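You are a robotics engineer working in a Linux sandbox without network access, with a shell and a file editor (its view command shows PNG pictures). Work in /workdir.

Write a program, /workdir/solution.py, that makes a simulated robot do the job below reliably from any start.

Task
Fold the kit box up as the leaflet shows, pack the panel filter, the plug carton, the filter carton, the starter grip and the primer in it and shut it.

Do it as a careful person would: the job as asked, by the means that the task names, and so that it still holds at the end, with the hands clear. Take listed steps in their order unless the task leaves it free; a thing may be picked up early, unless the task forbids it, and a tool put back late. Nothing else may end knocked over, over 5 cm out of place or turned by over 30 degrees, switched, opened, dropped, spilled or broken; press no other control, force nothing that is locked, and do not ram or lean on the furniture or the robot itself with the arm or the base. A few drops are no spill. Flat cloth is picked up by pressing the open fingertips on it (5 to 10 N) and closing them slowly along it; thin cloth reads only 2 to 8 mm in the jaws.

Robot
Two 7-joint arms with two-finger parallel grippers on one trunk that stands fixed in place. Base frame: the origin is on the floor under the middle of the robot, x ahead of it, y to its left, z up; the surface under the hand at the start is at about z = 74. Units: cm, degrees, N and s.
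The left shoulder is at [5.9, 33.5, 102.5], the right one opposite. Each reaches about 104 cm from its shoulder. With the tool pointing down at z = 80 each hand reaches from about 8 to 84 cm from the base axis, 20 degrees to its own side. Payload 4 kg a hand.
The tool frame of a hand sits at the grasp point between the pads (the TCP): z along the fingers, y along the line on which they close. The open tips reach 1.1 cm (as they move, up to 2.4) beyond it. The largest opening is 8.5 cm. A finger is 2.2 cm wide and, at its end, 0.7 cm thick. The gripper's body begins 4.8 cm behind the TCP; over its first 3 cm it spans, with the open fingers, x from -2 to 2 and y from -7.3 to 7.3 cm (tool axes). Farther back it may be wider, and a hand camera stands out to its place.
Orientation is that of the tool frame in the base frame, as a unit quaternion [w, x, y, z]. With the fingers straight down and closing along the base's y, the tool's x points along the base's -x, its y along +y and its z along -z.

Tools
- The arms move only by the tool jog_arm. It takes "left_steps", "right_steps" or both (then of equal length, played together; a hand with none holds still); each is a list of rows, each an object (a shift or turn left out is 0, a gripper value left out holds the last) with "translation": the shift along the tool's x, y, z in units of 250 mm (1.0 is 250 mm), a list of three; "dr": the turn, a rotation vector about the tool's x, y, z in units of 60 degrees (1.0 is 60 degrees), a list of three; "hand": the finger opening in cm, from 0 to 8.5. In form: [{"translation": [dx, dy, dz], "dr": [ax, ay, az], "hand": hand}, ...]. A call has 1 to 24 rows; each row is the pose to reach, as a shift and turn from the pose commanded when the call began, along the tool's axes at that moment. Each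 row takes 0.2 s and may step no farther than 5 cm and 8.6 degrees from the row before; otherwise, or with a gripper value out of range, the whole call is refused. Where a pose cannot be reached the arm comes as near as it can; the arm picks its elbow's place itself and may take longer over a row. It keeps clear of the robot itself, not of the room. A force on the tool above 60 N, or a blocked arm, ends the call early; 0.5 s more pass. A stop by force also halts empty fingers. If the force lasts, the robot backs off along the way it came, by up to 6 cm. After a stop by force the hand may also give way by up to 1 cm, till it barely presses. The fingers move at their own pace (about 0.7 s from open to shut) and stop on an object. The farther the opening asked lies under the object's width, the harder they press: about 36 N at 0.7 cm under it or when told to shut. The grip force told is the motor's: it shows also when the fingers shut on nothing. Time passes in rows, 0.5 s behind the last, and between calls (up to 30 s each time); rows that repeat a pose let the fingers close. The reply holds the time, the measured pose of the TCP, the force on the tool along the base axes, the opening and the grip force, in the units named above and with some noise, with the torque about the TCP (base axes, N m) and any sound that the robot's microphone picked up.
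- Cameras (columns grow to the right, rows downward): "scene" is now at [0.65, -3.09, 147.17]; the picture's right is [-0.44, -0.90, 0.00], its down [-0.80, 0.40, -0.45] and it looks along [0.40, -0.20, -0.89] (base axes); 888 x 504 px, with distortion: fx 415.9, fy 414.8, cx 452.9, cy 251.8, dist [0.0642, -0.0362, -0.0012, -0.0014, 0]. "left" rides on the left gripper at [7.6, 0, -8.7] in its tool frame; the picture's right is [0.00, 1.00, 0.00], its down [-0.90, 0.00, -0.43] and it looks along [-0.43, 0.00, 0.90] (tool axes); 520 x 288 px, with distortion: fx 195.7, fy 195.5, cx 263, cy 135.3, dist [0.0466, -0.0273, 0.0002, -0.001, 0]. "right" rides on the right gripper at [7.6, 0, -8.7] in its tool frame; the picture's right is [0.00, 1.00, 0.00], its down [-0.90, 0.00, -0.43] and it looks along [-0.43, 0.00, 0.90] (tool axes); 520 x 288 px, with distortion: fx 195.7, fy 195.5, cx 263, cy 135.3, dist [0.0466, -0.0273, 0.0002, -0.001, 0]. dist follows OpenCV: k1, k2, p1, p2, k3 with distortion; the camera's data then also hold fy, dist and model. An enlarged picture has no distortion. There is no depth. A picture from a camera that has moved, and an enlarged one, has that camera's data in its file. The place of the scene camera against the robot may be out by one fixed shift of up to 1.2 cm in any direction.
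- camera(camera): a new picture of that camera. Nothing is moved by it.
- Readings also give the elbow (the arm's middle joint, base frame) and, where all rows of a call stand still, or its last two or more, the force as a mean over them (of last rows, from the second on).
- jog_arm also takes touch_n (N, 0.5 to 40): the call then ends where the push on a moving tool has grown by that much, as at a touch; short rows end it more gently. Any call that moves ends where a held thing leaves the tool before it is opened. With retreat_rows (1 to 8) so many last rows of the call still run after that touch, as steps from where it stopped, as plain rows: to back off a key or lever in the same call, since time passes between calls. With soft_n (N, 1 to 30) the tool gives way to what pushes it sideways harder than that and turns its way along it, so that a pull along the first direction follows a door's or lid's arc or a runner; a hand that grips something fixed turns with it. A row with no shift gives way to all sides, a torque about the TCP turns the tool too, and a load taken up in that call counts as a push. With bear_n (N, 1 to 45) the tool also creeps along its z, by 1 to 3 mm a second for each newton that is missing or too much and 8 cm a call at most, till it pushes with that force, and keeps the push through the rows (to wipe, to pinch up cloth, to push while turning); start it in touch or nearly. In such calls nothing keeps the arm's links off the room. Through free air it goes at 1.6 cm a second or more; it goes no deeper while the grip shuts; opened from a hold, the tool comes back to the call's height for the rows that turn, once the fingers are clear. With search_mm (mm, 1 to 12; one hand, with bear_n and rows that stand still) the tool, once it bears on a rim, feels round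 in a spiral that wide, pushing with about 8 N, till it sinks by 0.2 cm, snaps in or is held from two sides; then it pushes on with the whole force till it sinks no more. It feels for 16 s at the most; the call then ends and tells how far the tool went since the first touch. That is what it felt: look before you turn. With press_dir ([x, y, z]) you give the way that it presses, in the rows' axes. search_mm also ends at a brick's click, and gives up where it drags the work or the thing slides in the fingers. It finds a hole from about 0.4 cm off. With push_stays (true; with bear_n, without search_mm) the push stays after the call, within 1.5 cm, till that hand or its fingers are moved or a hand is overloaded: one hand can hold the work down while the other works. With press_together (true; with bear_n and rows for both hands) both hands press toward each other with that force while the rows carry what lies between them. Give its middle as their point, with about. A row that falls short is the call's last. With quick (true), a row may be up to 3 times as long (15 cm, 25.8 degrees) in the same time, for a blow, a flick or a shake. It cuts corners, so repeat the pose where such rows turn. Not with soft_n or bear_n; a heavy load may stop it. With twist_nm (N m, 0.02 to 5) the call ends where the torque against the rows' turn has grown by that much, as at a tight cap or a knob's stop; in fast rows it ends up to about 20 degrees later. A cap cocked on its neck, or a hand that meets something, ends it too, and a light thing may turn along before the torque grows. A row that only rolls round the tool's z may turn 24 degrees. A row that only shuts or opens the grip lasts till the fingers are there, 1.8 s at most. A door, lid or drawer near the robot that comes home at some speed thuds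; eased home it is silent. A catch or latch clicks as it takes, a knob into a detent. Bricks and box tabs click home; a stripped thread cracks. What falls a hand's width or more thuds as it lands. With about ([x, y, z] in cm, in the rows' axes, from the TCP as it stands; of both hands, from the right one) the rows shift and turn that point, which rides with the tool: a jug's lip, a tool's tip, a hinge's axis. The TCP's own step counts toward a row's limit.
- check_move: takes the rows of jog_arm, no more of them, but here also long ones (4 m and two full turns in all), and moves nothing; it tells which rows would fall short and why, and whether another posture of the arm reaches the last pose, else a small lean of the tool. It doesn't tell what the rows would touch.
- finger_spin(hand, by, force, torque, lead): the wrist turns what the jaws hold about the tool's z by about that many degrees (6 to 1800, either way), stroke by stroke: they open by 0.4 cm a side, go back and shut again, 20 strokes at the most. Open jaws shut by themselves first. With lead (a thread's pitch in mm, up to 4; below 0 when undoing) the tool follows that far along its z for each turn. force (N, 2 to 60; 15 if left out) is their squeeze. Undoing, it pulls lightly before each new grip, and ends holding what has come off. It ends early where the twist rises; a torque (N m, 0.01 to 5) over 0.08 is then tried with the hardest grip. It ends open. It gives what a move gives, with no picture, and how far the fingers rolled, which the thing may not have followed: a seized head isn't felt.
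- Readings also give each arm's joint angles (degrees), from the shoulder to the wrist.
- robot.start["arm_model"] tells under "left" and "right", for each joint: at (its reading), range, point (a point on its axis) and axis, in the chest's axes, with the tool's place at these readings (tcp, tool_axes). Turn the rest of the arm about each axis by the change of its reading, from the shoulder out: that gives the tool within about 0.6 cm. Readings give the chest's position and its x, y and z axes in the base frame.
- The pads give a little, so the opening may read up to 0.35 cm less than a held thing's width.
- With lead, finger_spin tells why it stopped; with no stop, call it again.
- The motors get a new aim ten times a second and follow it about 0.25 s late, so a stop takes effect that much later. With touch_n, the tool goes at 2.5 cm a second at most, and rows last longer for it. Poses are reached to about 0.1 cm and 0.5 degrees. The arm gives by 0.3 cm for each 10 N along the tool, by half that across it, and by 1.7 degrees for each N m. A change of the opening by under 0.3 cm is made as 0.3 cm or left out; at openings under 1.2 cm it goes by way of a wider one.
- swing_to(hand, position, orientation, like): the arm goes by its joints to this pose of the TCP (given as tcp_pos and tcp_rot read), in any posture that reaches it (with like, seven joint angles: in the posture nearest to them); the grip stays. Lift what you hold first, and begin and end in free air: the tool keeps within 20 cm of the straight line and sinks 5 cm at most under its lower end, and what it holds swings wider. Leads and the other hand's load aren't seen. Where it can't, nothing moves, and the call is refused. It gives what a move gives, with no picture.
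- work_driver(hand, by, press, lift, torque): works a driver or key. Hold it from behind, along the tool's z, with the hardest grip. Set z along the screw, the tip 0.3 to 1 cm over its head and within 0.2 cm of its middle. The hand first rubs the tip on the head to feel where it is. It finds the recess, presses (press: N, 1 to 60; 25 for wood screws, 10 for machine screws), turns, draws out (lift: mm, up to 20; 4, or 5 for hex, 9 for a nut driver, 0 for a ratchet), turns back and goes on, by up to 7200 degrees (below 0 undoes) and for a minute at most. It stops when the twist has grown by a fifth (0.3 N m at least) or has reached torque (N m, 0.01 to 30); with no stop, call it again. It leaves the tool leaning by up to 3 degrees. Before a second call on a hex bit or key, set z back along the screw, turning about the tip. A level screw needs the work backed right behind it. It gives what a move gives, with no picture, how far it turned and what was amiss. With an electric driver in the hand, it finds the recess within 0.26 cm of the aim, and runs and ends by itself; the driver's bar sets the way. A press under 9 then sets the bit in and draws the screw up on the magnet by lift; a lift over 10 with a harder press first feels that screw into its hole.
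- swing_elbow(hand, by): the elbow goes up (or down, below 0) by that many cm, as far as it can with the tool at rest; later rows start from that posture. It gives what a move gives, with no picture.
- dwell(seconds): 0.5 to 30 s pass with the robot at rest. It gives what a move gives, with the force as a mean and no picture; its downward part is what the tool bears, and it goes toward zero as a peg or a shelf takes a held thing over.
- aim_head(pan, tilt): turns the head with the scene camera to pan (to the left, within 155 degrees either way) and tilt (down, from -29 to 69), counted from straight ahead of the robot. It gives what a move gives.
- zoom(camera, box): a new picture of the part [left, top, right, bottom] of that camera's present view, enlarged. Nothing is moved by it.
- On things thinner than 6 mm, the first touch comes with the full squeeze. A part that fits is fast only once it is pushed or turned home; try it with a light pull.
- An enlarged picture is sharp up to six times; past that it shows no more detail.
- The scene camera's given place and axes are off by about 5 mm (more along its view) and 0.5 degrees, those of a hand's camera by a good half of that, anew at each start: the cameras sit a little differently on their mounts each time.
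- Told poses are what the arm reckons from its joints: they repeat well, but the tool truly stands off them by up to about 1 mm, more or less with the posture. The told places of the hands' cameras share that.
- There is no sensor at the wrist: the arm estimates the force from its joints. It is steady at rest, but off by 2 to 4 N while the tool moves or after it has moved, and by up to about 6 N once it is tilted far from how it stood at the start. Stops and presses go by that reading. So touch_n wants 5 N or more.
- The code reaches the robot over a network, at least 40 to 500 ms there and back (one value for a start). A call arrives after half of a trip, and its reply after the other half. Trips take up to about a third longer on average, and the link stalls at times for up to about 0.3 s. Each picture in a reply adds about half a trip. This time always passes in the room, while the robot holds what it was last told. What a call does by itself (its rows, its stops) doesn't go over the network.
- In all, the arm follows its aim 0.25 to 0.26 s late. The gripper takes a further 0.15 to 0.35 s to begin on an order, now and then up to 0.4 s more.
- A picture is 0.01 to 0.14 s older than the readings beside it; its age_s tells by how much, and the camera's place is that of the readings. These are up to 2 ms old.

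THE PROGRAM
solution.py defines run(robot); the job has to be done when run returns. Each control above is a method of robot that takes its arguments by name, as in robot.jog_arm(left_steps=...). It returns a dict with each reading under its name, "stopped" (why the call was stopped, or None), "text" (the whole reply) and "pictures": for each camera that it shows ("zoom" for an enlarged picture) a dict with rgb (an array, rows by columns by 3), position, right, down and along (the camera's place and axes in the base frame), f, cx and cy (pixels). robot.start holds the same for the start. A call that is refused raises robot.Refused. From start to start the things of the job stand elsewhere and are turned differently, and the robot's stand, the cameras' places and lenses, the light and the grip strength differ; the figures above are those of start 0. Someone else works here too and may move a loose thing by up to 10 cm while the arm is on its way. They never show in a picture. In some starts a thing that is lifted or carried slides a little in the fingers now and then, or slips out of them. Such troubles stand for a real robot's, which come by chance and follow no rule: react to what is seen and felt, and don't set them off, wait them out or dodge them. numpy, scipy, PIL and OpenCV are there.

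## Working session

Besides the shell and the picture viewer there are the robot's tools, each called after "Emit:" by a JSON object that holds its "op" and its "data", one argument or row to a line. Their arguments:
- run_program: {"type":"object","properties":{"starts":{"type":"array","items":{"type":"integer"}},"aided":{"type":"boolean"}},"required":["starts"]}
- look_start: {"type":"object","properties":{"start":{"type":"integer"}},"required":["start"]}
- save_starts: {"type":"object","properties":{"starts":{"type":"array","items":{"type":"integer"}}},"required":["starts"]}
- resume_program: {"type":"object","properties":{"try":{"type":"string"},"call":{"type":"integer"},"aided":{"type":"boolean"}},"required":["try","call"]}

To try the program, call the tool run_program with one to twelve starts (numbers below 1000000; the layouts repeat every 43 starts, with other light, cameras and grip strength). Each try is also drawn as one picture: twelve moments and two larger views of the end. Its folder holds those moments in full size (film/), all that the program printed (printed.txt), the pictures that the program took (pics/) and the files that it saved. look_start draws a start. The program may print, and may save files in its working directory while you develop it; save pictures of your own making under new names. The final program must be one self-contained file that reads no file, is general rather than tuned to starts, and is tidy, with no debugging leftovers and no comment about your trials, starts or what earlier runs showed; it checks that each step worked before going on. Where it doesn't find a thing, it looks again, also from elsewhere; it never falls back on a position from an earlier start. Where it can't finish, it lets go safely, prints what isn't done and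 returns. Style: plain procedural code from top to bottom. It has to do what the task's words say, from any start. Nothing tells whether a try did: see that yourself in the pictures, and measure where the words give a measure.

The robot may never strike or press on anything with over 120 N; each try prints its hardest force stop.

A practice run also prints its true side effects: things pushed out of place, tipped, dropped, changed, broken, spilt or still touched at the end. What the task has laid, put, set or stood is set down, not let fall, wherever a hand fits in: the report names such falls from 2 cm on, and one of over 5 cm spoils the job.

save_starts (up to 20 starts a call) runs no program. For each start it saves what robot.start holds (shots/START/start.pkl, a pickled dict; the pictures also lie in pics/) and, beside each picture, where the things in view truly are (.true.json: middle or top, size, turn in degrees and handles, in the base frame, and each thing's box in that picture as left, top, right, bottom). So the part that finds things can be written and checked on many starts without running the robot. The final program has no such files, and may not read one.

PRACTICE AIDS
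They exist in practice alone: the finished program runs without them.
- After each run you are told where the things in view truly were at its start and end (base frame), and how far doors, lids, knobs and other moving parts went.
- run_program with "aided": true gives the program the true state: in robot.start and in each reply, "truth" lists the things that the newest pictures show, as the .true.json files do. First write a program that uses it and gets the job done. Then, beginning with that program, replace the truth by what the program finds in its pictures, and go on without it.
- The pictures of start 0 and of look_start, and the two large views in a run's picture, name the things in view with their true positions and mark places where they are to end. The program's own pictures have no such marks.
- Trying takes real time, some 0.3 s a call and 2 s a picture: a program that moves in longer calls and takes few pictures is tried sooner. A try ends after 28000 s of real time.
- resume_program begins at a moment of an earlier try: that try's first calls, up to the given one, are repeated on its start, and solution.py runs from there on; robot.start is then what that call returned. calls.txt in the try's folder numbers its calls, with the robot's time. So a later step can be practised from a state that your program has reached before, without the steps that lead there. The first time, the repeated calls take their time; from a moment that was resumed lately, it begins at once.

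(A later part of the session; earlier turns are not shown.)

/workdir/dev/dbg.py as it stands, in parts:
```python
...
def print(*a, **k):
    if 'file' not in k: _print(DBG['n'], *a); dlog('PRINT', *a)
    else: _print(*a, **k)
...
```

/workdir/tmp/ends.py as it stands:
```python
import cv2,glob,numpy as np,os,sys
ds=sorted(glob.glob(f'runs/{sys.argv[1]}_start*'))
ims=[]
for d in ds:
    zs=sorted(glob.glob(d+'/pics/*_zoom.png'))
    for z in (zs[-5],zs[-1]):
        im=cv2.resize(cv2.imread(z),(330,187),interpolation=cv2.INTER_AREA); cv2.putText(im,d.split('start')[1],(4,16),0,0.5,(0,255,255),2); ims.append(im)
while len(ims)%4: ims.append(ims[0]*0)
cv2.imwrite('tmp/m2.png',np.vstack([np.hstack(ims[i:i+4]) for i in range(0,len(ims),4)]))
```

View /workdir/tmp/m2.png

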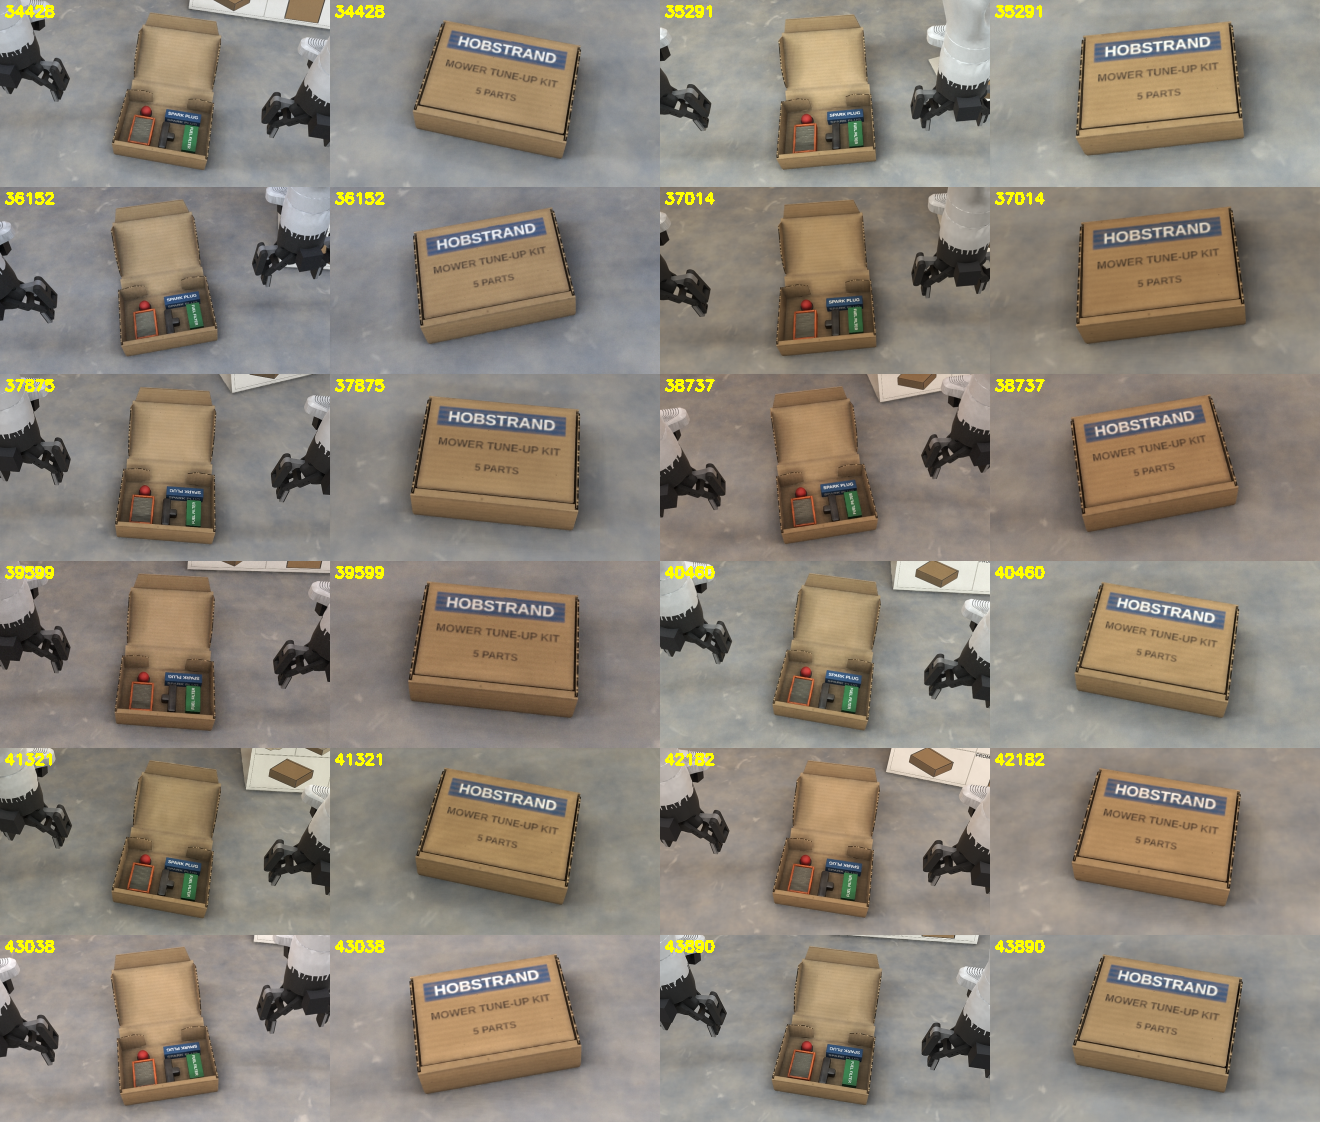

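Emit:
{"op": "run_program", "data": {
  "starts": [47303,48165,49026,49894,50756,51623,52485]
}}

```text
start 47303: the program ran to its end; ended at 814 s after 421 calls; force stops 0; side effects: none; picture: runs/103_start47303/film.png
truly, at the start (base frame, cm): kit box middle [53.9, 1.5, 74.1], turned -122.0 degrees; panel filter middle [48.1, 30.2, 75.0], turned 32.0 degrees; kit box inside top [54.0, 1.4, 74.3], turned -122.0 degrees; plug carton middle [35.9, 25.9, 75.1], turned -99.0 degrees; filter carton middle [37.5, -17.5, 75.1], turned 131.0 degrees; starter grip middle [60.6, -26.9, 74.9], turned -85.0 degrees; primer middle [71.3, 15.4, 75.1], turned -112.0 degrees; kit box left front ear middle [52.0, 16.9, 74.1], turned to -0.0 degrees (shut 90.0, open 0.0); kit box left side middle [60.3, 11.8, 74.1], turned to 0.0 degrees (shut 90.0, open 0.0); kit box wall top middle [43.3, 8.0, 74.1], turned to -0.0 degrees (shut 90.0, open 0.0); kit box inner wall middle [41.0, 9.5, 74.1], turned to -0.0 degrees (shut 90.0, open 0.0); kit box front wall middle [45.7, 6.6, 74.1], turned to -0.0 degrees (shut 90.0, open 0.0); kit box right back ear middle [55.6, -13.9, 74.1], turned to 0.0 degrees (shut 90.0, open 0.0); kit box right side middle [47.5, -8.8, 74.1], turned to 0.0 degrees (shut 90.0, open 0.0); kit box right lid wing middle [64.2, -18.0, 74.1], turned to 0.0 degrees (shut 90.0, open 0.0); kit box left back ear middle [68.4, 6.7, 74.1], turned to 0.0 degrees (shut 90.0, open 0.0)
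truly, at the end (base frame, cm): kit box middle [44.3, -2.0, 74.1], turned -102.0 degrees; kit box inside top [44.5, -2.1, 74.3], turned -102.0 degrees; kit box right side middle [42.4, -11.5, 76.6], turned to 89.4 degrees (shut 90.0, open 0.0); kit box left side middle [46.3, 7.4, 76.6], turned to 89.4 degrees (shut 90.0, open 0.0); kit box right lid wing middle [42.9, -11.2, 77.1], turned to 89.2 degrees (shut 90.0, open 0.0); kit box left lid wing middle [46.6, 6.9, 77.1], turned to 89.0 degrees (shut 90.0, open 0.0); kit box left front ear middle [39.0, 6.0, 76.6], turned to 89.6 degrees (shut 90.0, open 0.0); kit box right front ear middle [36.3, -7.3, 76.6], turned to 89.6 degrees (shut 90.0, open 0.0); kit box right back ear middle [49.6, -10.2, 76.6], turned to 89.7 degrees (shut 90.0, open 0.0); kit box left back ear middle [52.4, 3.4, 76.6], turned to 89.7 degrees (shut 90.0, open 0.0); kit box wall top middle [37.6, -0.7, 79.1], turned to 74.9 degrees (shut 90.0, open 0.0); kit box inner wall middle [38.0, -0.7, 76.8], turned to 104.0 degrees (shut 90.0, open 0.0); kit box lid middle [45.0, -2.2, 78.9], turned to 93.7 degrees (shut 90.0, open 0.0); kit box lid flap middle [38.4, -0.8, 76.8], turned to 86.1 degrees (shut 90.0, open 0.0); kit box front wall middle [37.3, -0.6, 76.6], turned to 89.6 degrees (shut 90.0, open 0.0); kit box back wall middle [51.4, -3.5, 76.6], turned to 87.5 degrees (shut 90.0, open 0.0)
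truly, parts that move: kit box left front ear turns from 90 (shut) to 0 (open) degrees: -0 at the start, -28.8 to 156 on the way, 89.6 at the end; kit box left side turns from 90 (shut) to 0 (open) degrees: 0 at the start, 0 to 147.5 on the way, 89.4 at the end; kit box wall top turns from 90 (shut) to 0 (open) degrees: -0 at the start, -0 to 80.1 on the way, 74.9 at the end; kit box inner wall turns from 90 (shut) to 0 (open) degrees: -0 at the start, -0 to 139.1 on the way, 104 at the end; kit box front wall turns from 90 (shut) to 0 (open) degrees: -0 at the start, -0 to 92.1 on the way, 89.6 at the end; kit box right back ear turns from 90 (shut) to 0 (open) degrees: 0 at the start, -31.6 to 157.2 on the way, 89.7 at the end; kit box right side turns from 90 (shut) to 0 (open) degrees: 0 at the start, 0 to 148.3 on the way, 89.4 at the end; kit box right lid wing turns from 90 (shut) to 0 (open) degrees: 0 at the start, 0 to 169.5 on the way, 89.2 at the end
The kit box is folded, packed and shut.

start 48165: the program ran to its end; ended at 932 s after 420 calls; force stops 0; side effects: none; picture: runs/103_start48165/film.png
truly, at the start (base frame, cm): kit box middle [47.2, 8.2, 74.1], turned -81.0 degrees; panel filter middle [50.3, 31.0, 75.0], turned 139.0 degrees; kit box inside top [47.4, 8.2, 74.3], turned -81.0 degrees; plug carton middle [41.3, 30.8, 75.1], turned -113.0 degrees; filter carton middle [47.8, -18.4, 75.1], turned -59.0 degrees; starter grip middle [43.0, -29.0, 74.9], turned -49.0 degrees; primer middle [32.8, 34.6, 75.1], turned -155.0 degrees; kit box right front ear middle [39.5, -5.3, 74.1], turned to -0.0 degrees (shut 90.0, open 0.0); kit box right side middle [49.2, -3.8, 74.1], turned to 0.0 degrees (shut 90.0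, open 0.0); kit box right back ear middle [58.6, -2.3, 74.1], turned to 0.0 degrees (shut 90.0, open 0.0); kit box left back ear middle [54.8, 21.6, 74.1], turned to 0.0 degrees (shut 90.0, open 0.0); kit box front wall middle [37.7, 6.6, 74.1], turned to -0.0 degrees (shut 90.0, open 0.0); kit box wall top middle [35.0, 6.2, 74.1], turned to -0.0 degrees (shut 90.0, open 0.0); kit box left side middle [45.3, 20.1, 74.1], turned to 0.0 degrees (shut 90.0, open 0.0); kit box inner wall middle [32.3, 5.8, 74.1], turned to -0.0 degrees (shut 90.0, open 0.0); kit box left lid wing middle [64.3, 22.1, 74.1], turned to 0.0 degrees (shut 90.0, open 0.0)
truly, at the end (base frame, cm): kit box middle [45.2, 11.8, 74.1], turned -78.0 degrees; panel filter middle [42.7, 16.4, 75.3], turned -168.0 degrees; kit box inside top [45.3, 11.9, 74.3], turned -78.0 degrees; plug carton middle [49.4, 9.1, 75.4], turned -78.0 degrees; filter carton middle [44.8, 5.8, 75.4], turned -168.0 degrees; starter grip middle [43.8, 10.7, 75.2], turned -168.0 degrees; primer middle [48.1, 17.5, 75.4], turned -144.0 degrees; kit box left side middle [43.1, 21.3, 76.6], turned to 89.7 degrees (shut 90.0, open 0.0); kit box left lid wing middle [43.7, 20.9, 76.9], turned to 90.8 degrees (shut 90.0, open 0.0); kit box right side middle [47.2, 2.4, 76.6], turned to 89.7 degrees (shut 90.0, open 0.0); kit box right lid wing middle [47.6, 2.9, 76.9], turned to 88.9 degrees (shut 90.0, open 0.0); kit box left front ear middle [37.1, 17.0, 76.6], turned to 89.6 degrees (shut 90.0, open 0.0); kit box right front ear middle [39.9, 3.8, 76.6], turned to 89.6 degrees (shut 90.0, open 0.0); kit box left back ear middle [50.4, 20.0, 76.6], turned to 89.8 degrees (shut 90.0, open 0.0); kit box right back ear middle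 [53.3, 6.5, 76.6], turned to 89.7 degrees (shut 90.0, open 0.0); kit box wall top middle [38.5, 10.4, 79.1], turned to 76.9 degrees (shut 90.0, open 0.0)
truly, parts that move: kit box right front ear turns from 90 (shut) to 0 (open) degrees: -0 at the start, -33.5 to 155.7 on the way, 89.6 at the end; kit box right side turns from 90 (shut) to 0 (open) degrees: 0 at the start, 0 to 148.8 on the way, 89.7 at the end; kit box right back ear turns from 90 (shut) to 0 (open) degrees: 0 at the start, -33.4 to 156.8 on the way, 89.7 at the end; kit box left back ear turns from 90 (shut) to 0 (open) degrees: 0 at the start, -37.3 to 155.4 on the way, 89.8 at the end; kit box front wall turns from 90 (shut) to 0 (open) degrees: -0 at the start, -0.1 to 91.3 on the way, 89.6 at the end; kit box wall top turns from 90 (shut) to 0 (open) degrees: -0 at the start, -0 to 80.3 on the way, 76.9 at the end; kit box left side turns from 90 (shut) to 0 (open) degrees: 0 at the start, 0 to 149.8 on the way, 89.7 at the end; kit box inner wall turns from 90 (shut) to 0 (open) degrees: -0 at the start, -0 to 143.6 on the way, 102 at the end
Trouble on the way to pack the filter carton: the fingers meet something beside the filter carton.
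The kit box is folded, packed and shut.

start 49026: the program ran to its end; ended at 930 s after 449 calls; force stops 0; side effects: none; picture: runs/103_start49026/film.png
truly, at the start (base frame, cm): kit box middle [52.3, 0.2, 74.1], turned -94.0 degrees; panel filter middle [47.8, 22.6, 75.0], turned 95.0 degrees; kit box inside top [52.5, 0.2, 74.3], turned -94.0 degrees; plug carton middle [40.6, 37.8, 75.1], turned 4.0 degrees; filter carton middle [60.1, -32.9, 75.1], turned 4.0 degrees; starter grip middle [47.1, -21.7, 74.9], turned -60.0 degrees; primer middle [54.0, 28.0, 75.1], turned 152.0 degrees; kit box right side middle [51.4, -11.9, 74.1], turned to 0.0 degrees (shut 90.0, open 0.0); kit box right front ear middle [41.7, -11.2, 74.1], turned to -0.0 degrees (shut 90.0, open 0.0); kit box right back ear middle [61.0, -12.6, 74.1], turned to 0.0 degrees (shut 90.0, open 0.0); kit box left side middle [53.2, 12.3, 74.1], turned to 0.0 degrees (shut 90.0, open 0.0); kit box right lid wing middle [70.5, -12.2, 74.1], turned to 0.0 degrees (shut 90.0, open 0.0); kit box front wall middle [42.7, 0.9, 74.1], turned to -0.0 degrees (shut 90.0, open 0.0); kit box back wall middle [61.9, -0.5, 74.1], turned to -0.0 degrees (shut 90.0, open 0.0); kit box left back ear middle [62.8, 11.5, 74.1], turned to 0.0 degrees (shut 90.0, open 0.0); kit box left front ear middle [43.5, 13.0, 74.1], turned to -0.0 degrees (shut 90.0, open 0.0)
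truly, at the end (base frame, cm): kit box middle [47.3, 10.4, 74.1], turned -79.0 degrees; panel filter middle [45.2, 15.0, 75.3], turned -169.0 degrees; kit box inside top [47.4, 10.4, 74.3], turned -79.0 degrees; plug carton middle [51.7, 7.3, 75.4], turned -79.0 degrees; filter carton middle [47.0, 4.4, 75.4], turned 11.0 degrees; starter grip middle [46.2, 9.3, 75.2], turned -169.0 degrees; primer middle [50.5, 15.9, 75.4], turned 167.0 degrees; kit box left side middle [45.5, 19.9, 76.6], turned to 89.5 degrees (shut 90.0, open 0.0); kit box left lid wing middle [46.0, 19.5, 77.0], turned to 89.8 degrees (shut 90.0, open 0.0); kit box right side middle [49.1, 0.9, 76.6], turned to 89.5 degrees (shut 90.0, open 0.0); kit box right lid wing middle [49.5, 1.4, 77.0], turned to 89.5 degrees (shut 90.0, open 0.0); kit box left front ear middle [39.3, 15.7, 76.6], turned to 89.6 degrees (shut 90.0, open 0.0); kit box right front ear middle [41.8, 2.5, 76.6], turned to 89.6 degrees (shut 90.0, open 0.0); kit box left back ear middle [52.7, 18.5, 76.6], turned to 89.8 degrees (shut 90.0, open 0.0); kit box right back ear middle [55.3, 4.9, 76.6], turned to 89.8 degrees (shut 90.0, open 0.0); kit box wall top middle [40.6, 9.1, 79.2], turned to 73.1 degrees (shut 90.0, open 0.0)
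truly, parts that move: kit box right side turns from 90 (shut) to 0 (open) degrees: 0 at the start, 0 to 148.5 on the way, 89.5 at the end; kit box right front ear turns from 90 (shut) to 0 (open) degrees: -0 at the start, -32.5 to 158 on the way, 89.6 at the end; kit box right back ear turns from 90 (shut) to 0 (open) degrees: 0 at the start, -32.4 to 155.9 on the way, 89.8 at the end; kit box left side turns from 90 (shut) to 0 (open) degrees: 0 at the start, 0 to 148.3 on the way, 89.5 at the end; kit box right lid wing turns from 90 (shut) to 0 (open) degrees: 0 at the start, 0 to 170.7 on the way, 89.5 at the end; kit box front wall turns from 90 (shut) to 0 (open) degrees: -0 at the start, -0.1 to 90.6 on the way, 89.7 at the end; kit box back wall turns from 90 (shut) to 0 (open) degrees: -0 at the start, -0.2 to 90.5 on the way, 88.1 at the end; kit box left back ear turns from 90 (shut) to 0 (open) degrees: 0 at the start, -31.7 to 153.2 on the way, 89.8 at the end
The kit box is folded, packed and shut.

start 49894: the program ran to its end; ended at 842 s after 434 calls; force stops 0; side effects: none; picture: runs/103_start49894/film.png
truly, at the start (base frame, cm): kit box middle [52.1, 1.0, 74.1], turned -103.0 degrees; panel filter middle [43.9, 25.8, 75.0], turned 91.0 degrees; kit box inside top [52.2, 1.0, 74.3], turned -103.0 degrees; plug carton middle [55.9, 30.9, 75.1], turned 153.0 degrees; filter carton middle [34.3, -17.0, 75.1], turned -9.0 degrees; starter grip middle [51.8, -31.2, 74.9], turned 173.0 degrees; primer middle [37.0, 27.1, 75.1], turned 38.0 degrees; kit box left front ear middle [45.2, 14.9, 74.1], turned to -0.0 degrees (shut 90.0, open 0.0); kit box left side middle [54.7, 12.8, 74.1], turned to 0.0 degrees (shut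 90.0, open 0.0); kit box right side middle [49.4, -10.8, 74.1], turned to 0.0 degrees (shut 90.0, open 0.0); kit box right front ear middle [39.9, -8.7, 74.1], turned to -0.0 degrees (shut 90.0, open 0.0); kit box front wall middle [42.7, 3.1, 74.1], turned to -0.0 degrees (shut 90.0, open 0.0); kit box right back ear middle [58.8, -12.9, 74.1], turned to 0.0 degrees (shut 90.0, open 0.0); kit box left back ear middle [64.0, 10.7, 74.1], turned to 0.0 degrees (shut 90.0, open 0.0); kit box wall top middle [40.0, 3.7, 74.1], turned to -0.0 degrees (shut 90.0, open 0.0); kit box inner wall middle [37.3, 4.3, 74.1], turned to -0.0 degrees (shut 90.0, open 0.0)
truly, at the end (base frame, cm): kit box middle [43.2, -4.0, 74.1], turned -102.0 degrees; kit box inside top [43.3, -4.1, 74.3], turned -102.0 degrees; kit box right side middle [41.1, -13.5, 76.6], turned to 89.5 degrees (shut 90.0, open 0.0); kit box left side middle [45.2, 5.4, 76.6], turned to 89.5 degrees (shut 90.0, open 0.0); kit box right lid wing middle [41.6, -13.1, 77.0], turned to 89.2 degrees (shut 90.0, open 0.0); kit box left lid wing middle [45.5, 4.9, 77.0], turned to 89.6 degrees (shut 90.0, open 0.0); kit box left front ear middle [37.9, 4.0, 76.6], turned to 89.6 degrees (shut 90.0, open 0.0); kit box right front ear middle [35.0, -9.2, 76.6], turned to 89.6 degrees (shut 90.0, open 0.0); kit box right back ear middle [48.4, -12.2, 76.6], turned to 89.8 degrees (shut 90.0, open 0.0); kit box left back ear middle [51.3, 1.3, 76.6], turned to 89.8 degrees (shut 90.0, open 0.0); kit box wall top middle [36.5, -2.6, 79.1], turned to 76.5 degrees (shut 90.0, open 0.0); kit box lid middle [43.8, -4.2, 78.9], turned to 93.9 degrees (shut 90.0, open 0.0); kit box inner wall middle [36.8, -2.7, 76.8],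 turned to 102.5 degrees (shut 90.0, open 0.0); kit box lid flap middle [37.3, -2.8, 76.7], turned to 85.9 degrees (shut 90.0, open 0.0); kit box front wall middle [36.1, -2.5, 76.6], turned to 89.6 degrees (shut 90.0, open 0.0); kit box back wall middle [50.3, -5.6, 76.6], turned to 87.5 degrees (shut 90.0, open 0.0)
truly, parts that move: kit box left front ear turns from 90 (shut) to 0 (open) degrees: -0 at the start, -32.8 to 156.5 on the way, 89.6 at the end; kit box left side turns from 90 (shut) to 0 (open) degrees: 0 at the start, 0 to 148.6 on the way, 89.5 at the end; kit box right side turns from 90 (shut) to 0 (open) degrees: 0 at the start, 0 to 149 on the way, 89.5 at the end; kit box right front ear turns from 90 (shut) to 0 (open) degrees: -0 at the start, -34.5 to 157.7 on the way, 89.6 at the end; kit box front wall turns from 90 (shut) to 0 (open) degrees: -0 at the start, -0 to 91.3 on the way, 89.6 at the end; kit box right back ear turns from 90 (shut) to 0 (open) degrees: 0 at the start, -34.4 to 156.1 on the way, 89.8 at the end; kit box left back ear turns from 90 (shut) to 0 (open) degrees: 0 at the start, -32.8 to 155.5 on the way, 89.8 at the end; kit box wall top turns from 90 (shut) to 0 (open) degrees: -0 at the start, -0 to 79.9 on the way, 76.5 at the end
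Trouble on the way to pack the panel filter: the panel filter is not in the hand.
The kit box is folded, packed and shut.

start 50756: the program ran to its end; ended at 864 s after 425 calls; force stops 0; side effects: none; picture: runs/103_start50756/film.png
truly, at the start (base frame, cm): kit box middle [43.1, -1.0, 74.1], turned -91.0 degrees; panel filter middle [27.9, 20.7, 75.0], turned -103.0 degrees; kit box inside top [43.3, -1.0, 74.3], turned -91.0 degrees; plug carton middle [43.9, 34.2, 75.1], turned 138.0 degrees; filter carton middle [32.5, -26.0, 75.1], turned 100.0 degrees; starter grip middle [43.6, -21.8, 74.9], turned 120.0 degrees; primer middle [63.9, 19.1, 75.1], turned 60.0 degrees; kit box right side middle [42.8, -13.1, 74.1], turned to 0.0 degrees (shut 90.0, open 0.0); kit box right back ear middle [52.4, -13.3, 74.1], turned to 0.0 degrees (shut 90.0, open 0.0); kit box right front ear middle [33.1, -12.9, 74.1], turned to -0.0 degrees (shut 90.0, open 0.0); kit box left back ear middle [52.9, 10.9, 74.1], turned to 0.0 degrees (shut 90.0, open 0.0); kit box left side middle [43.4, 11.1, 74.1], turned to 0.0 degrees (shut 90.0, open 0.0); kit box back wall middle [52.7, -1.2, 74.1], turned to -0.0 degrees (shut 90.0, open 0.0); kit box front wall middle [33.5, -0.8, 74.1], turned to -0.0 degrees (shut 90.0, open 0.0); kit box right lid wing middle [61.8, -12.5, 74.1], turned to 0.0 degrees (shut 90.0, open 0.0); kit box left lid wing middle [62.4, 9.6, 74.1], turned to 0.0 degrees (shut 90.0, open 0.0)
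truly, at the end (base frame, cm): kit box middle [44.3, -2.0, 74.1], turned -102.0 degrees; kit box inside top [44.5, -2.1, 74.3], turned -102.0 degrees; kit box right side middle [42.4, -11.5, 76.6], turned to 89.3 degrees (shut 90.0, open 0.0); kit box right lid wing middle [42.9, -11.2, 77.1], turned to 89.2 degrees (shut 90.0, open 0.0); kit box left side middle [46.3, 7.4, 76.6], turned to 89.3 degrees (shut 90.0, open 0.0); kit box left lid wing middle [46.6, 6.9, 77.1], turned to 89.2 degrees (shut 90.0, open 0.0); kit box left front ear middle [39.0, 5.9, 76.6], turned to 89.6 degrees (shut 90.0, open 0.0); kit box right front ear middle [36.3, -7.3, 76.6], turned to 89.6 degrees (shut 90.0, open 0.0); kit box right back ear middle [49.6, -10.2, 76.6], turned to 89.8 degrees (shut 90.0, open 0.0); kit box left back ear middle [52.4, 3.4, 76.6], turned to 89.8 degrees (shut 90.0, open 0.0); kit box wall top middle [37.6, -0.7, 79.2], turned to 73.8 degrees (shut 90.0, open 0.0); kit box lid middle [45.0, -2.2, 79.0], turned to 93.2 degrees (shut 90.0, open 0.0); kit box lid flap middle [38.4, -0.8, 76.9], turned to 86.5 degrees (shut 90.0, open 0.0); kit box inner wall middle [38.0, -0.8, 76.8], turned to 105.0 degrees (shut 90.0, open 0.0); kit box front wall middle [37.3, -0.6, 76.6], turned to 89.7 degrees (shut 90.0, open 0.0); kit box back wall middle [51.5, -3.5, 76.6], turned to 87.5 degrees (shut 90.0, open 0.0)
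truly, parts that move: kit box right side turns from 90 (shut) to 0 (open) degrees: 0 at the start, 0 to 148.5 on the way, 89.3 at the end; kit box right back ear turns from 90 (shut) to 0 (open) degrees: 0 at the start, -32.3 to 156 on the way, 89.8 at the end; kit box right front ear turns from 90 (shut) to 0 (open) degrees: -0 at the start, -32.4 to 157.6 on the way, 89.6 at the end; kit box left back ear turns from 90 (shut) to 0 (open) degrees: 0 at the start, -36.9 to 155.3 on the way, 89.8 at the end; kit box left side turns from 90 (shut) to 0 (open) degrees: 0 at the start, 0 to 149.8 on the way, 89.3 at the end; kit box back wall turns from 90 (shut) to 0 (open) degrees: -0 at the start, -0.1 to 90.5 on the way, 87.5 at the end; kit box front wall turns from 90 (shut) to 0 (open) degrees: -0 at the start, -0.1 to 91.2 on the way, 89.7 at the end; kit box right lid wing turns from 90 (shut) to 0 (open) degrees: 0 at the start, 0 to 170 on the way, 89.2 at the end
The kit box is folded, packed and shut.

start 51623: the program ran to its end; ended at 1051 s after 471 calls; force stops 0; side effects: none; picture: runs/103_start51623/film.png
truly, at the start (base frame, cm): kit box middle [56.9, -7.0, 74.1], turned 67.0 degrees; panel filter middle [65.1, 21.3, 75.0], turned 100.0 degrees; kit box inside top [56.7, -7.0, 74.3], turned 67.0 degrees; plug carton middle [38.8, 24.4, 75.1], turned 124.0 degrees; filter carton middle [51.5, -33.9, 75.1], turned -70.0 degrees; starter grip middle [43.3, -43.2, 74.9], turned -171.0 degrees; primer middle [78.1, 5.2, 75.1], turned -50.0 degrees; kit box left side middle [52.1, -18.2, 74.1], turned to 0.0 degrees (shut 90.0, open 0.0); kit box right lid wing middle [43.7, 10.6, 74.1], turned to 0.0 degrees (shut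 90.0, open 0.0); kit box left back ear middle [43.3, -14.4, 74.1], turned to 0.0 degrees (shut 90.0, open 0.0); kit box right back ear middle [52.8, 7.8, 74.1], turned to 0.0 degrees (shut 90.0, open 0.0); kit box left front ear middle [61.0, -22.0, 74.1], turned to -0.0 degrees (shut 90.0, open 0.0); kit box lid middle [39.7, 0.3, 74.1], turned to -0.0 degrees (shut 90.0, open 0.0); kit box back wall middle [48.0, -3.2, 74.1], turned to -0.0 degrees (shut 90.0, open 0.0); kit box lid flap middle [31.7, 3.8, 74.1], turned to 0.0 degrees (shut 90.0, open 0.0); kit box left lid wing middle [35.0, -9.7, 74.1], turned to 0.0 degrees (shut 90.0, open 0.0)
truly, at the end (base frame, cm): kit box middle [44.3, -3.9, 74.1], turned -101.0 degrees; kit box inside top [44.5, -3.9, 74.3], turned -101.0 degrees; kit box right side middle [42.4, -13.4, 76.6], turned to 89.5 degrees (shut 90.0, open 0.0); kit box left side middle [46.2, 5.6, 76.6], turned to 89.5 degrees (shut 90.0, open 0.0); kit box right lid wing middle [42.9, -13.0, 77.0], turned to 89.9 degrees (shut 90.0, open 0.0); kit box left lid wing middle [46.6, 5.0, 77.0], turned to 89.9 degrees (shut 90.0, open 0.0); kit box left front ear middle [39.0, 4.1, 76.6], turned to 89.6 degrees (shut 90.0, open 0.0); kit box right front ear middle [36.3, -9.2, 76.6], turned to 89.6 degrees (shut 90.0, open 0.0); kit box right back ear middle [49.6, -12.0, 76.6], turned to 89.8 degrees (shut 90.0, open 0.0); kit box left back ear middle [52.4, 1.5, 76.6], turned to 89.7 degrees (shut 90.0, open 0.0); kit box wall top middle [37.6, -2.5, 79.1], turned to 75.2 degrees (shut 90.0, open 0.0); kit box lid middle [45.0, -4.0, 78.9], turned to 94.1 degrees (shut 90.0, open 0.0); kit box inner wall middle [38.0, -2.6, 76.8], turned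 to 103.7 degrees (shut 90.0, open 0.0); kit box front wall middle [37.3, -2.5, 76.6], turned to 89.6 degrees (shut 90.0, open 0.0); kit box lid flap middle [38.4, -2.7, 76.6], turned to 85.6 degrees (shut 90.0, open 0.0); kit box back wall middle [51.4, -5.4, 76.6], turned to 87.5 degrees (shut 90.0, open 0.0)
truly, parts that move: kit box left side turns from 90 (shut) to 0 (open) degrees: 0 at the start, 0 to 148.6 on the way, 89.5 at the end; kit box right lid wing turns from 90 (shut) to 0 (open) degrees: 0 at the start, 0 to 169.9 on the way, 89.9 at the end; kit box left back ear turns from 90 (shut) to 0 (open) degrees: 0 at the start, -33 to 156 on the way, 89.7 at the end; kit box right back ear turns from 90 (shut) to 0 (open) degrees: 0 at the start, -28.5 to 156.5 on the way, 89.8 at the end; kit box left front ear turns from 90 (shut) to 0 (open) degrees: -0 at the start, -33.1 to 155.9 on the way, 89.6 at the end; kit box lid turns from 90 (shut) to 0 (open) degrees: -0 at the start, -0 to 94.1 on the way, 94.1 at the end; kit box back wall turns from 90 (shut) to 0 (open) degrees: -0 at the start, -0.1 to 90.5 on the way, 87.5 at the end; kit box lid flap turns from 90 (shut) to 0 (open) degrees: 0 at the start, 0 to 108.9 on the way, 85.6 at the end
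The kit box is folded, packed and shut.

start 52485: the program ran to its end; ended at 1048 s after 518 calls; force stops 0; side effects: none; picture: runs/103_start52485/film.png
truly, at the start (base frame, cm): kit box middle [59.8, -7.9, 74.1], turned 80.0 degrees; panel filter middle [67.1, 20.2, 75.0], turned 56.0 degrees; kit box inside top [59.7, -7.9, 74.3], turned 80.0 degrees; plug carton middle [51.6, 24.1, 75.1], turned -126.0 degrees; filter carton middle [52.5, -28.7, 75.1], turned -54.0 degrees; starter grip middle [41.2, -28.0, 74.9], turned 124.0 degrees; primer middle [64.3, 11.1, 75.1], turned -69.0 degrees; kit box right back ear middle [52.6, 5.7, 74.1], turned to 0.0 degrees (shut 90.0, open 0.0); kit box left back ear middle [48.3, -18.1, 74.1], turned to 0.0 degrees (shut 90.0, open 0.0); kit box right lid wing middle [43.1, 6.4, 74.1], turned to 0.0 degrees (shut 90.0, open 0.0); kit box left side middle [57.7, -19.8, 74.1], turned to 0.0 degrees (shut 90.0, open 0.0); kit box right side middle [62.0, 4.0, 74.1], turned to 0.0 degrees (shut 90.0, open 0.0); kit box left lid wing middle [39.1, -15.4, 74.1], turned to 0.0 degrees (shut 90.0, open 0.0); kit box back wall middle [50.4, -6.2, 74.1], turned to -0.0 degrees (shut 90.0, open 0.0); kit box left front ear middle [67.3, -21.5, 74.1], turned to -0.0 degrees (shut 90.0, open 0.0); kit box lid middle [41.4, -4.6, 74.1], turned to -0.0 degrees (shut 90.0, open 0.0)
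truly, at the end (base frame, cm): kit box middle [46.1, 6.3, 74.1], turned -83.0 degrees; panel filter middle [44.2, 11.0, 75.3], turned 6.0 degrees; kit box inside top [46.2, 6.3, 74.3], turned -83.0 degrees; plug carton middle [50.1, 2.9, 75.4], turned 97.0 degrees; filter carton middle [45.4, 0.2, 75.4], turned -174.0 degrees; starter grip middle [44.8, 5.2, 75.2], turned 6.0 degrees; primer middle [49.5, 11.5, 75.4], turned -53.0 degrees; kit box left side middle [44.9, 15.9, 76.6], turned to 89.6 degrees (shut 90.0, open 0.0); kit box left lid wing middle [45.4, 15.5, 77.0], turned to 89.9 degrees (shut 90.0, open 0.0); kit box right side middle [47.2, -3.3, 76.6], turned to 89.6 degrees (shut 90.0, open 0.0); kit box right lid wing middle [47.6, -2.8, 77.0], turned to 88.9 degrees (shut 90.0, open 0.0); kit box right front ear middle [40.1, -1.2, 76.6], turned to 89.6 degrees (shut 90.0, open 0.0); kit box left front ear middle [38.5, 12.2, 76.6], turned to 89.6 degrees (shut 90.0, open 0.0); kit box left back ear middle [52.0, 14.0, 76.6], turned to 89.8 degrees (shut 90.0, open 0.0); kit box right back ear middle [53.7, 0.2, 76.6], turned to 89.8 degrees (shut 90.0, open 0.0); kit box wall top middle [39.3, 5.5, 79.1], turned to 74.7 degrees (shut 90.0, open 0.0)
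truly, parts that move: kit box right back ear turns from 90 (shut) to 0 (open) degrees: 0 at the start, -29.7 to 156.3 on the way, 89.8 at the end; kit box left back ear turns from 90 (shut) to 0 (open) degrees: 0 at the start, -35.8 to 154.9 on the way, 89.8 at the end; kit box right lid wing turns from 90 (shut) to 0 (open) degrees: 0 at the start, 0 to 168.3 on the way, 88.9 at the end; kit box left side turns from 90 (shut) to 0 (open) degrees: 0 at the start, 0 to 149.4 on the way, 89.6 at the end; kit box right side turns from 90 (shut) to 0 (open) degrees: 0 at the start, 0 to 147.8 on the way, 89.6 at the end; kit box left lid wing turns from 90 (shut) to 0 (open) degrees: 0 at the start, 0 to 171.2 on the way, 89.9 at the end; kit box back wall turns from 90 (shut) to 0 (open) degrees: -0 at the start, -0.3 to 90.5 on the way, 87.9 at the end; kit box left front ear turns from 90 (shut) to 0 (open) degrees: -0 at the start, -35.8 to 155.8 on the way, 89.6 at the end
The kit box is folded, packed and shut.
```

```bash
cd /workdir && python3 tmp/ends.py 103
for d in runs/10[0-3]_start*; do cmp -s $d/solution.py solution.py || echo DIFF $d; done
echo tries: $(ls -d runs/10[0-3]_start* | wc -l); echo done: $(grep -l "folded, packed and shut" runs/10[0-3]_start*/printed.txt | wc -l)
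echo with trouble: $(grep -l Trouble runs/10[0-3]_start*/printed.txt | wc -l)
grep -h Trouble runs/10[0-3]_start*/printed.txt | sed 's/.*: //' | sed -E 's/(panel filter|plug carton|filter carton|starter grip|primer)/PART/' | sort | uniq -c
echo slip tries: $(grep -l slipped runs/10[0-3]_start*/printed.txt | wc -l)
python3 -c "
import glob
print(len({int(d.split('start')[1])%43 for d in glob.glob('runs/10[0-3]_start*')}))"
python3 -m pyflakes solution.py 2>&1 | head; grep -n "#" solution.py | sed -n 1,60p | cut -c1-150; tail -48 solution.py
```

```text
tries: 43
done: 43
with trouble: 13
      5 the PART is not in the hand.
      8 the PART slipped out of the hand.
      2 the fingers meet something beside the PART.
      1 the inner wall is not rolled in.
slip tries: 6
43
python3.13: No module named pyflakes
24:MIDDLE = 5.8  # Y of the flat blank's middle
34:# Panel: (parent, a point on its crease, the crease's direction, its outline in the flat blank).
60:# Part: its length, width and height as it lies.
64:# Part: where it goes in the box (X, Y, direction of its length), in the order of packing.
68:# What each stage of the work needs round the box; all but 'front' also count mirrored.
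69:#   spots:  rectangles (X, X, Y, Y) on the table that the fingers need free
70:#   wrists: the places that the wrists of the leading and of the helping hand must reach
71:#   balls:  room (X, Y, Z, radius) that the hands or the blank take up, to be kept off the leaflet
72:#   front:  (Y, least distance from the table's edge, least distance ahead of the robot)
96:# What is known so far: the robot's last readings, the commanded poses, the cameras' mount errors,
97:# the table's colour in each camera, the box's pose and folds, and the places of the other things.
101:# ---------------------------------------------------------------- geometry
203:# The gripper's body, the wrist and the camera, likewise.
214:# ---------------------------------------------------------------- readings
247:# ---------------------------------------------------------------- pictures
351:# ---------------------------------------------------------------- finding the box
543:# ---------------------------------------------------------------- finding the parts and the leaflet
749:# ---------------------------------------------------------------- moving the hands
806:                # Only card has slid off a finger: the other hand presses again, and the move goes on.
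931:# ---------------------------------------------------------------- handling the parts
1248:# ---------------------------------------------------------------- making room for the work
1390:# ---------------------------------------------------------------- folding
1721:# ---------------------------------------------------------------- shutting
1808:# ---------------------------------------------------------------- the job
            grip(hand, min(8.5, opening(hand) + 2))
    for hand in sorted(SIDE, key=lambda hand: hand in known['holding']):
        try:
            stow(hand)
        except RuntimeError:
            note(known['robot'].swing_elbow(hand=hand, by=20))
            pose = known['aims'][hand] = measured(hand)
            move(hand, [frame(carry(pose, [0, 0, -3]), headed(hand, heading(hand, pose[:3, :3])))])
            stow(hand)


STEPS = [('find the blank and the parts', survey), ('fold the sides up', fold_sides), ('fold the ears in', fold_ears),
         ('roll the front wall in', fold_front_wall), ('fold the back wall', fold_back_wall),
         ('fold the wings and the flap', fold_wings_and_flap), ('set the tray down', set_tray_down),
         *((f'pack the {name}', partial(pack, name)) for name in SLOTS), ('shut the lid', shut_lid)]


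def begin(robot):
    known.clear()
    known.update(robot=robot, reading=robot.start, clicks=0, holding=set(), carried=None,
                 mounts={camera: np.zeros(6) for camera in ('scene', *SIDE)}, greys={}, views={},
                 folds={}, parts={}, packed=[], lost={}, bumps=[], leaflet=np.array([[200.0, 0, TABLE]]))
    known['on edge'] = dict.fromkeys(PARTS, False)
    known['aims'] = {hand: measured(hand) for hand in SIDE}


def work_through(steps):
    """Do the steps in their order. After any trouble the hands let go and the step begins anew, five times at most."""
    for number, (what, step) in enumerate(steps):
        for _ in range(5):
            try:
                step()
                break
            except Exception as trouble:
                print(f'Trouble on the way to {what}: {trouble}.')
                try:
                    let_go()
                except Exception as trouble:
                    print(f'Trouble letting go: {trouble}.')
        else:
            print('Not done: ' + '; '.join(what for what, _ in steps[number:]) + '.')
            return
    print('The kit box is folded, packed and shut.')


def run(robot):
    begin(robot)
    work_through(STEPS)
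```

View /workdir/tmp/m2.png

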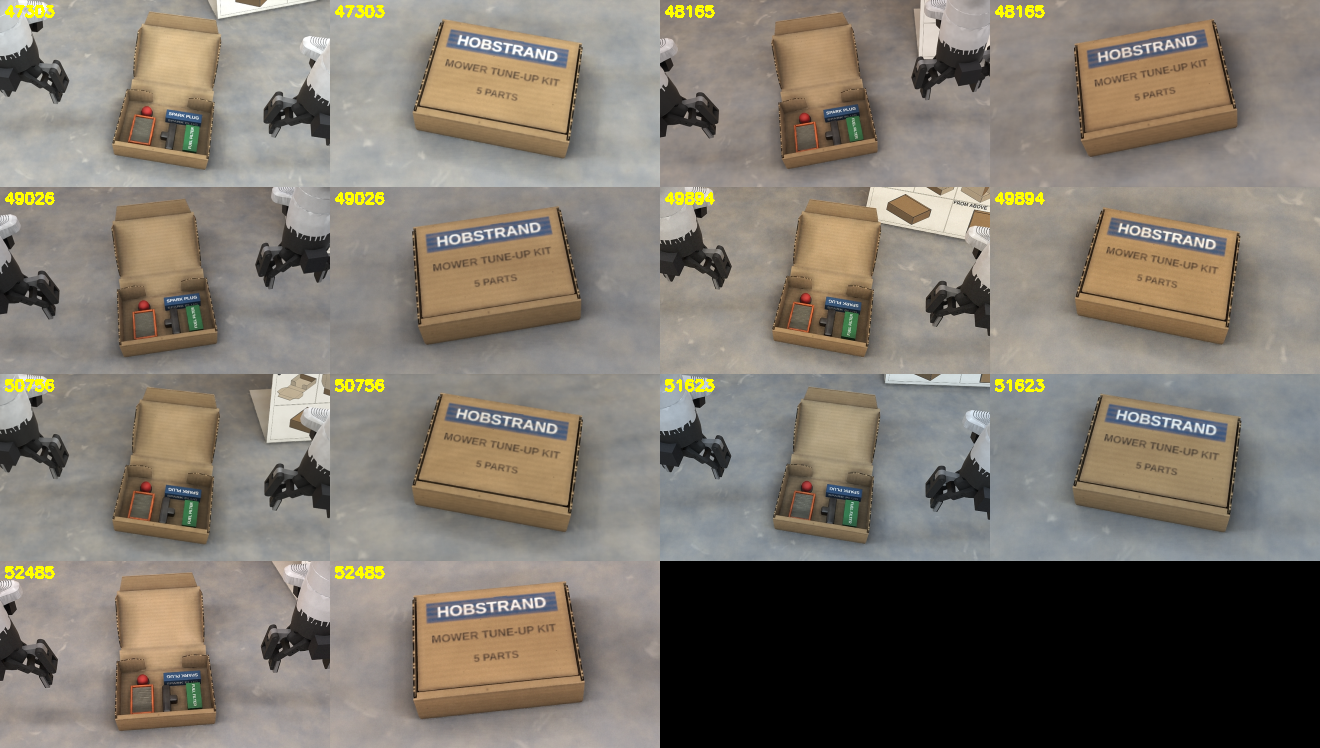

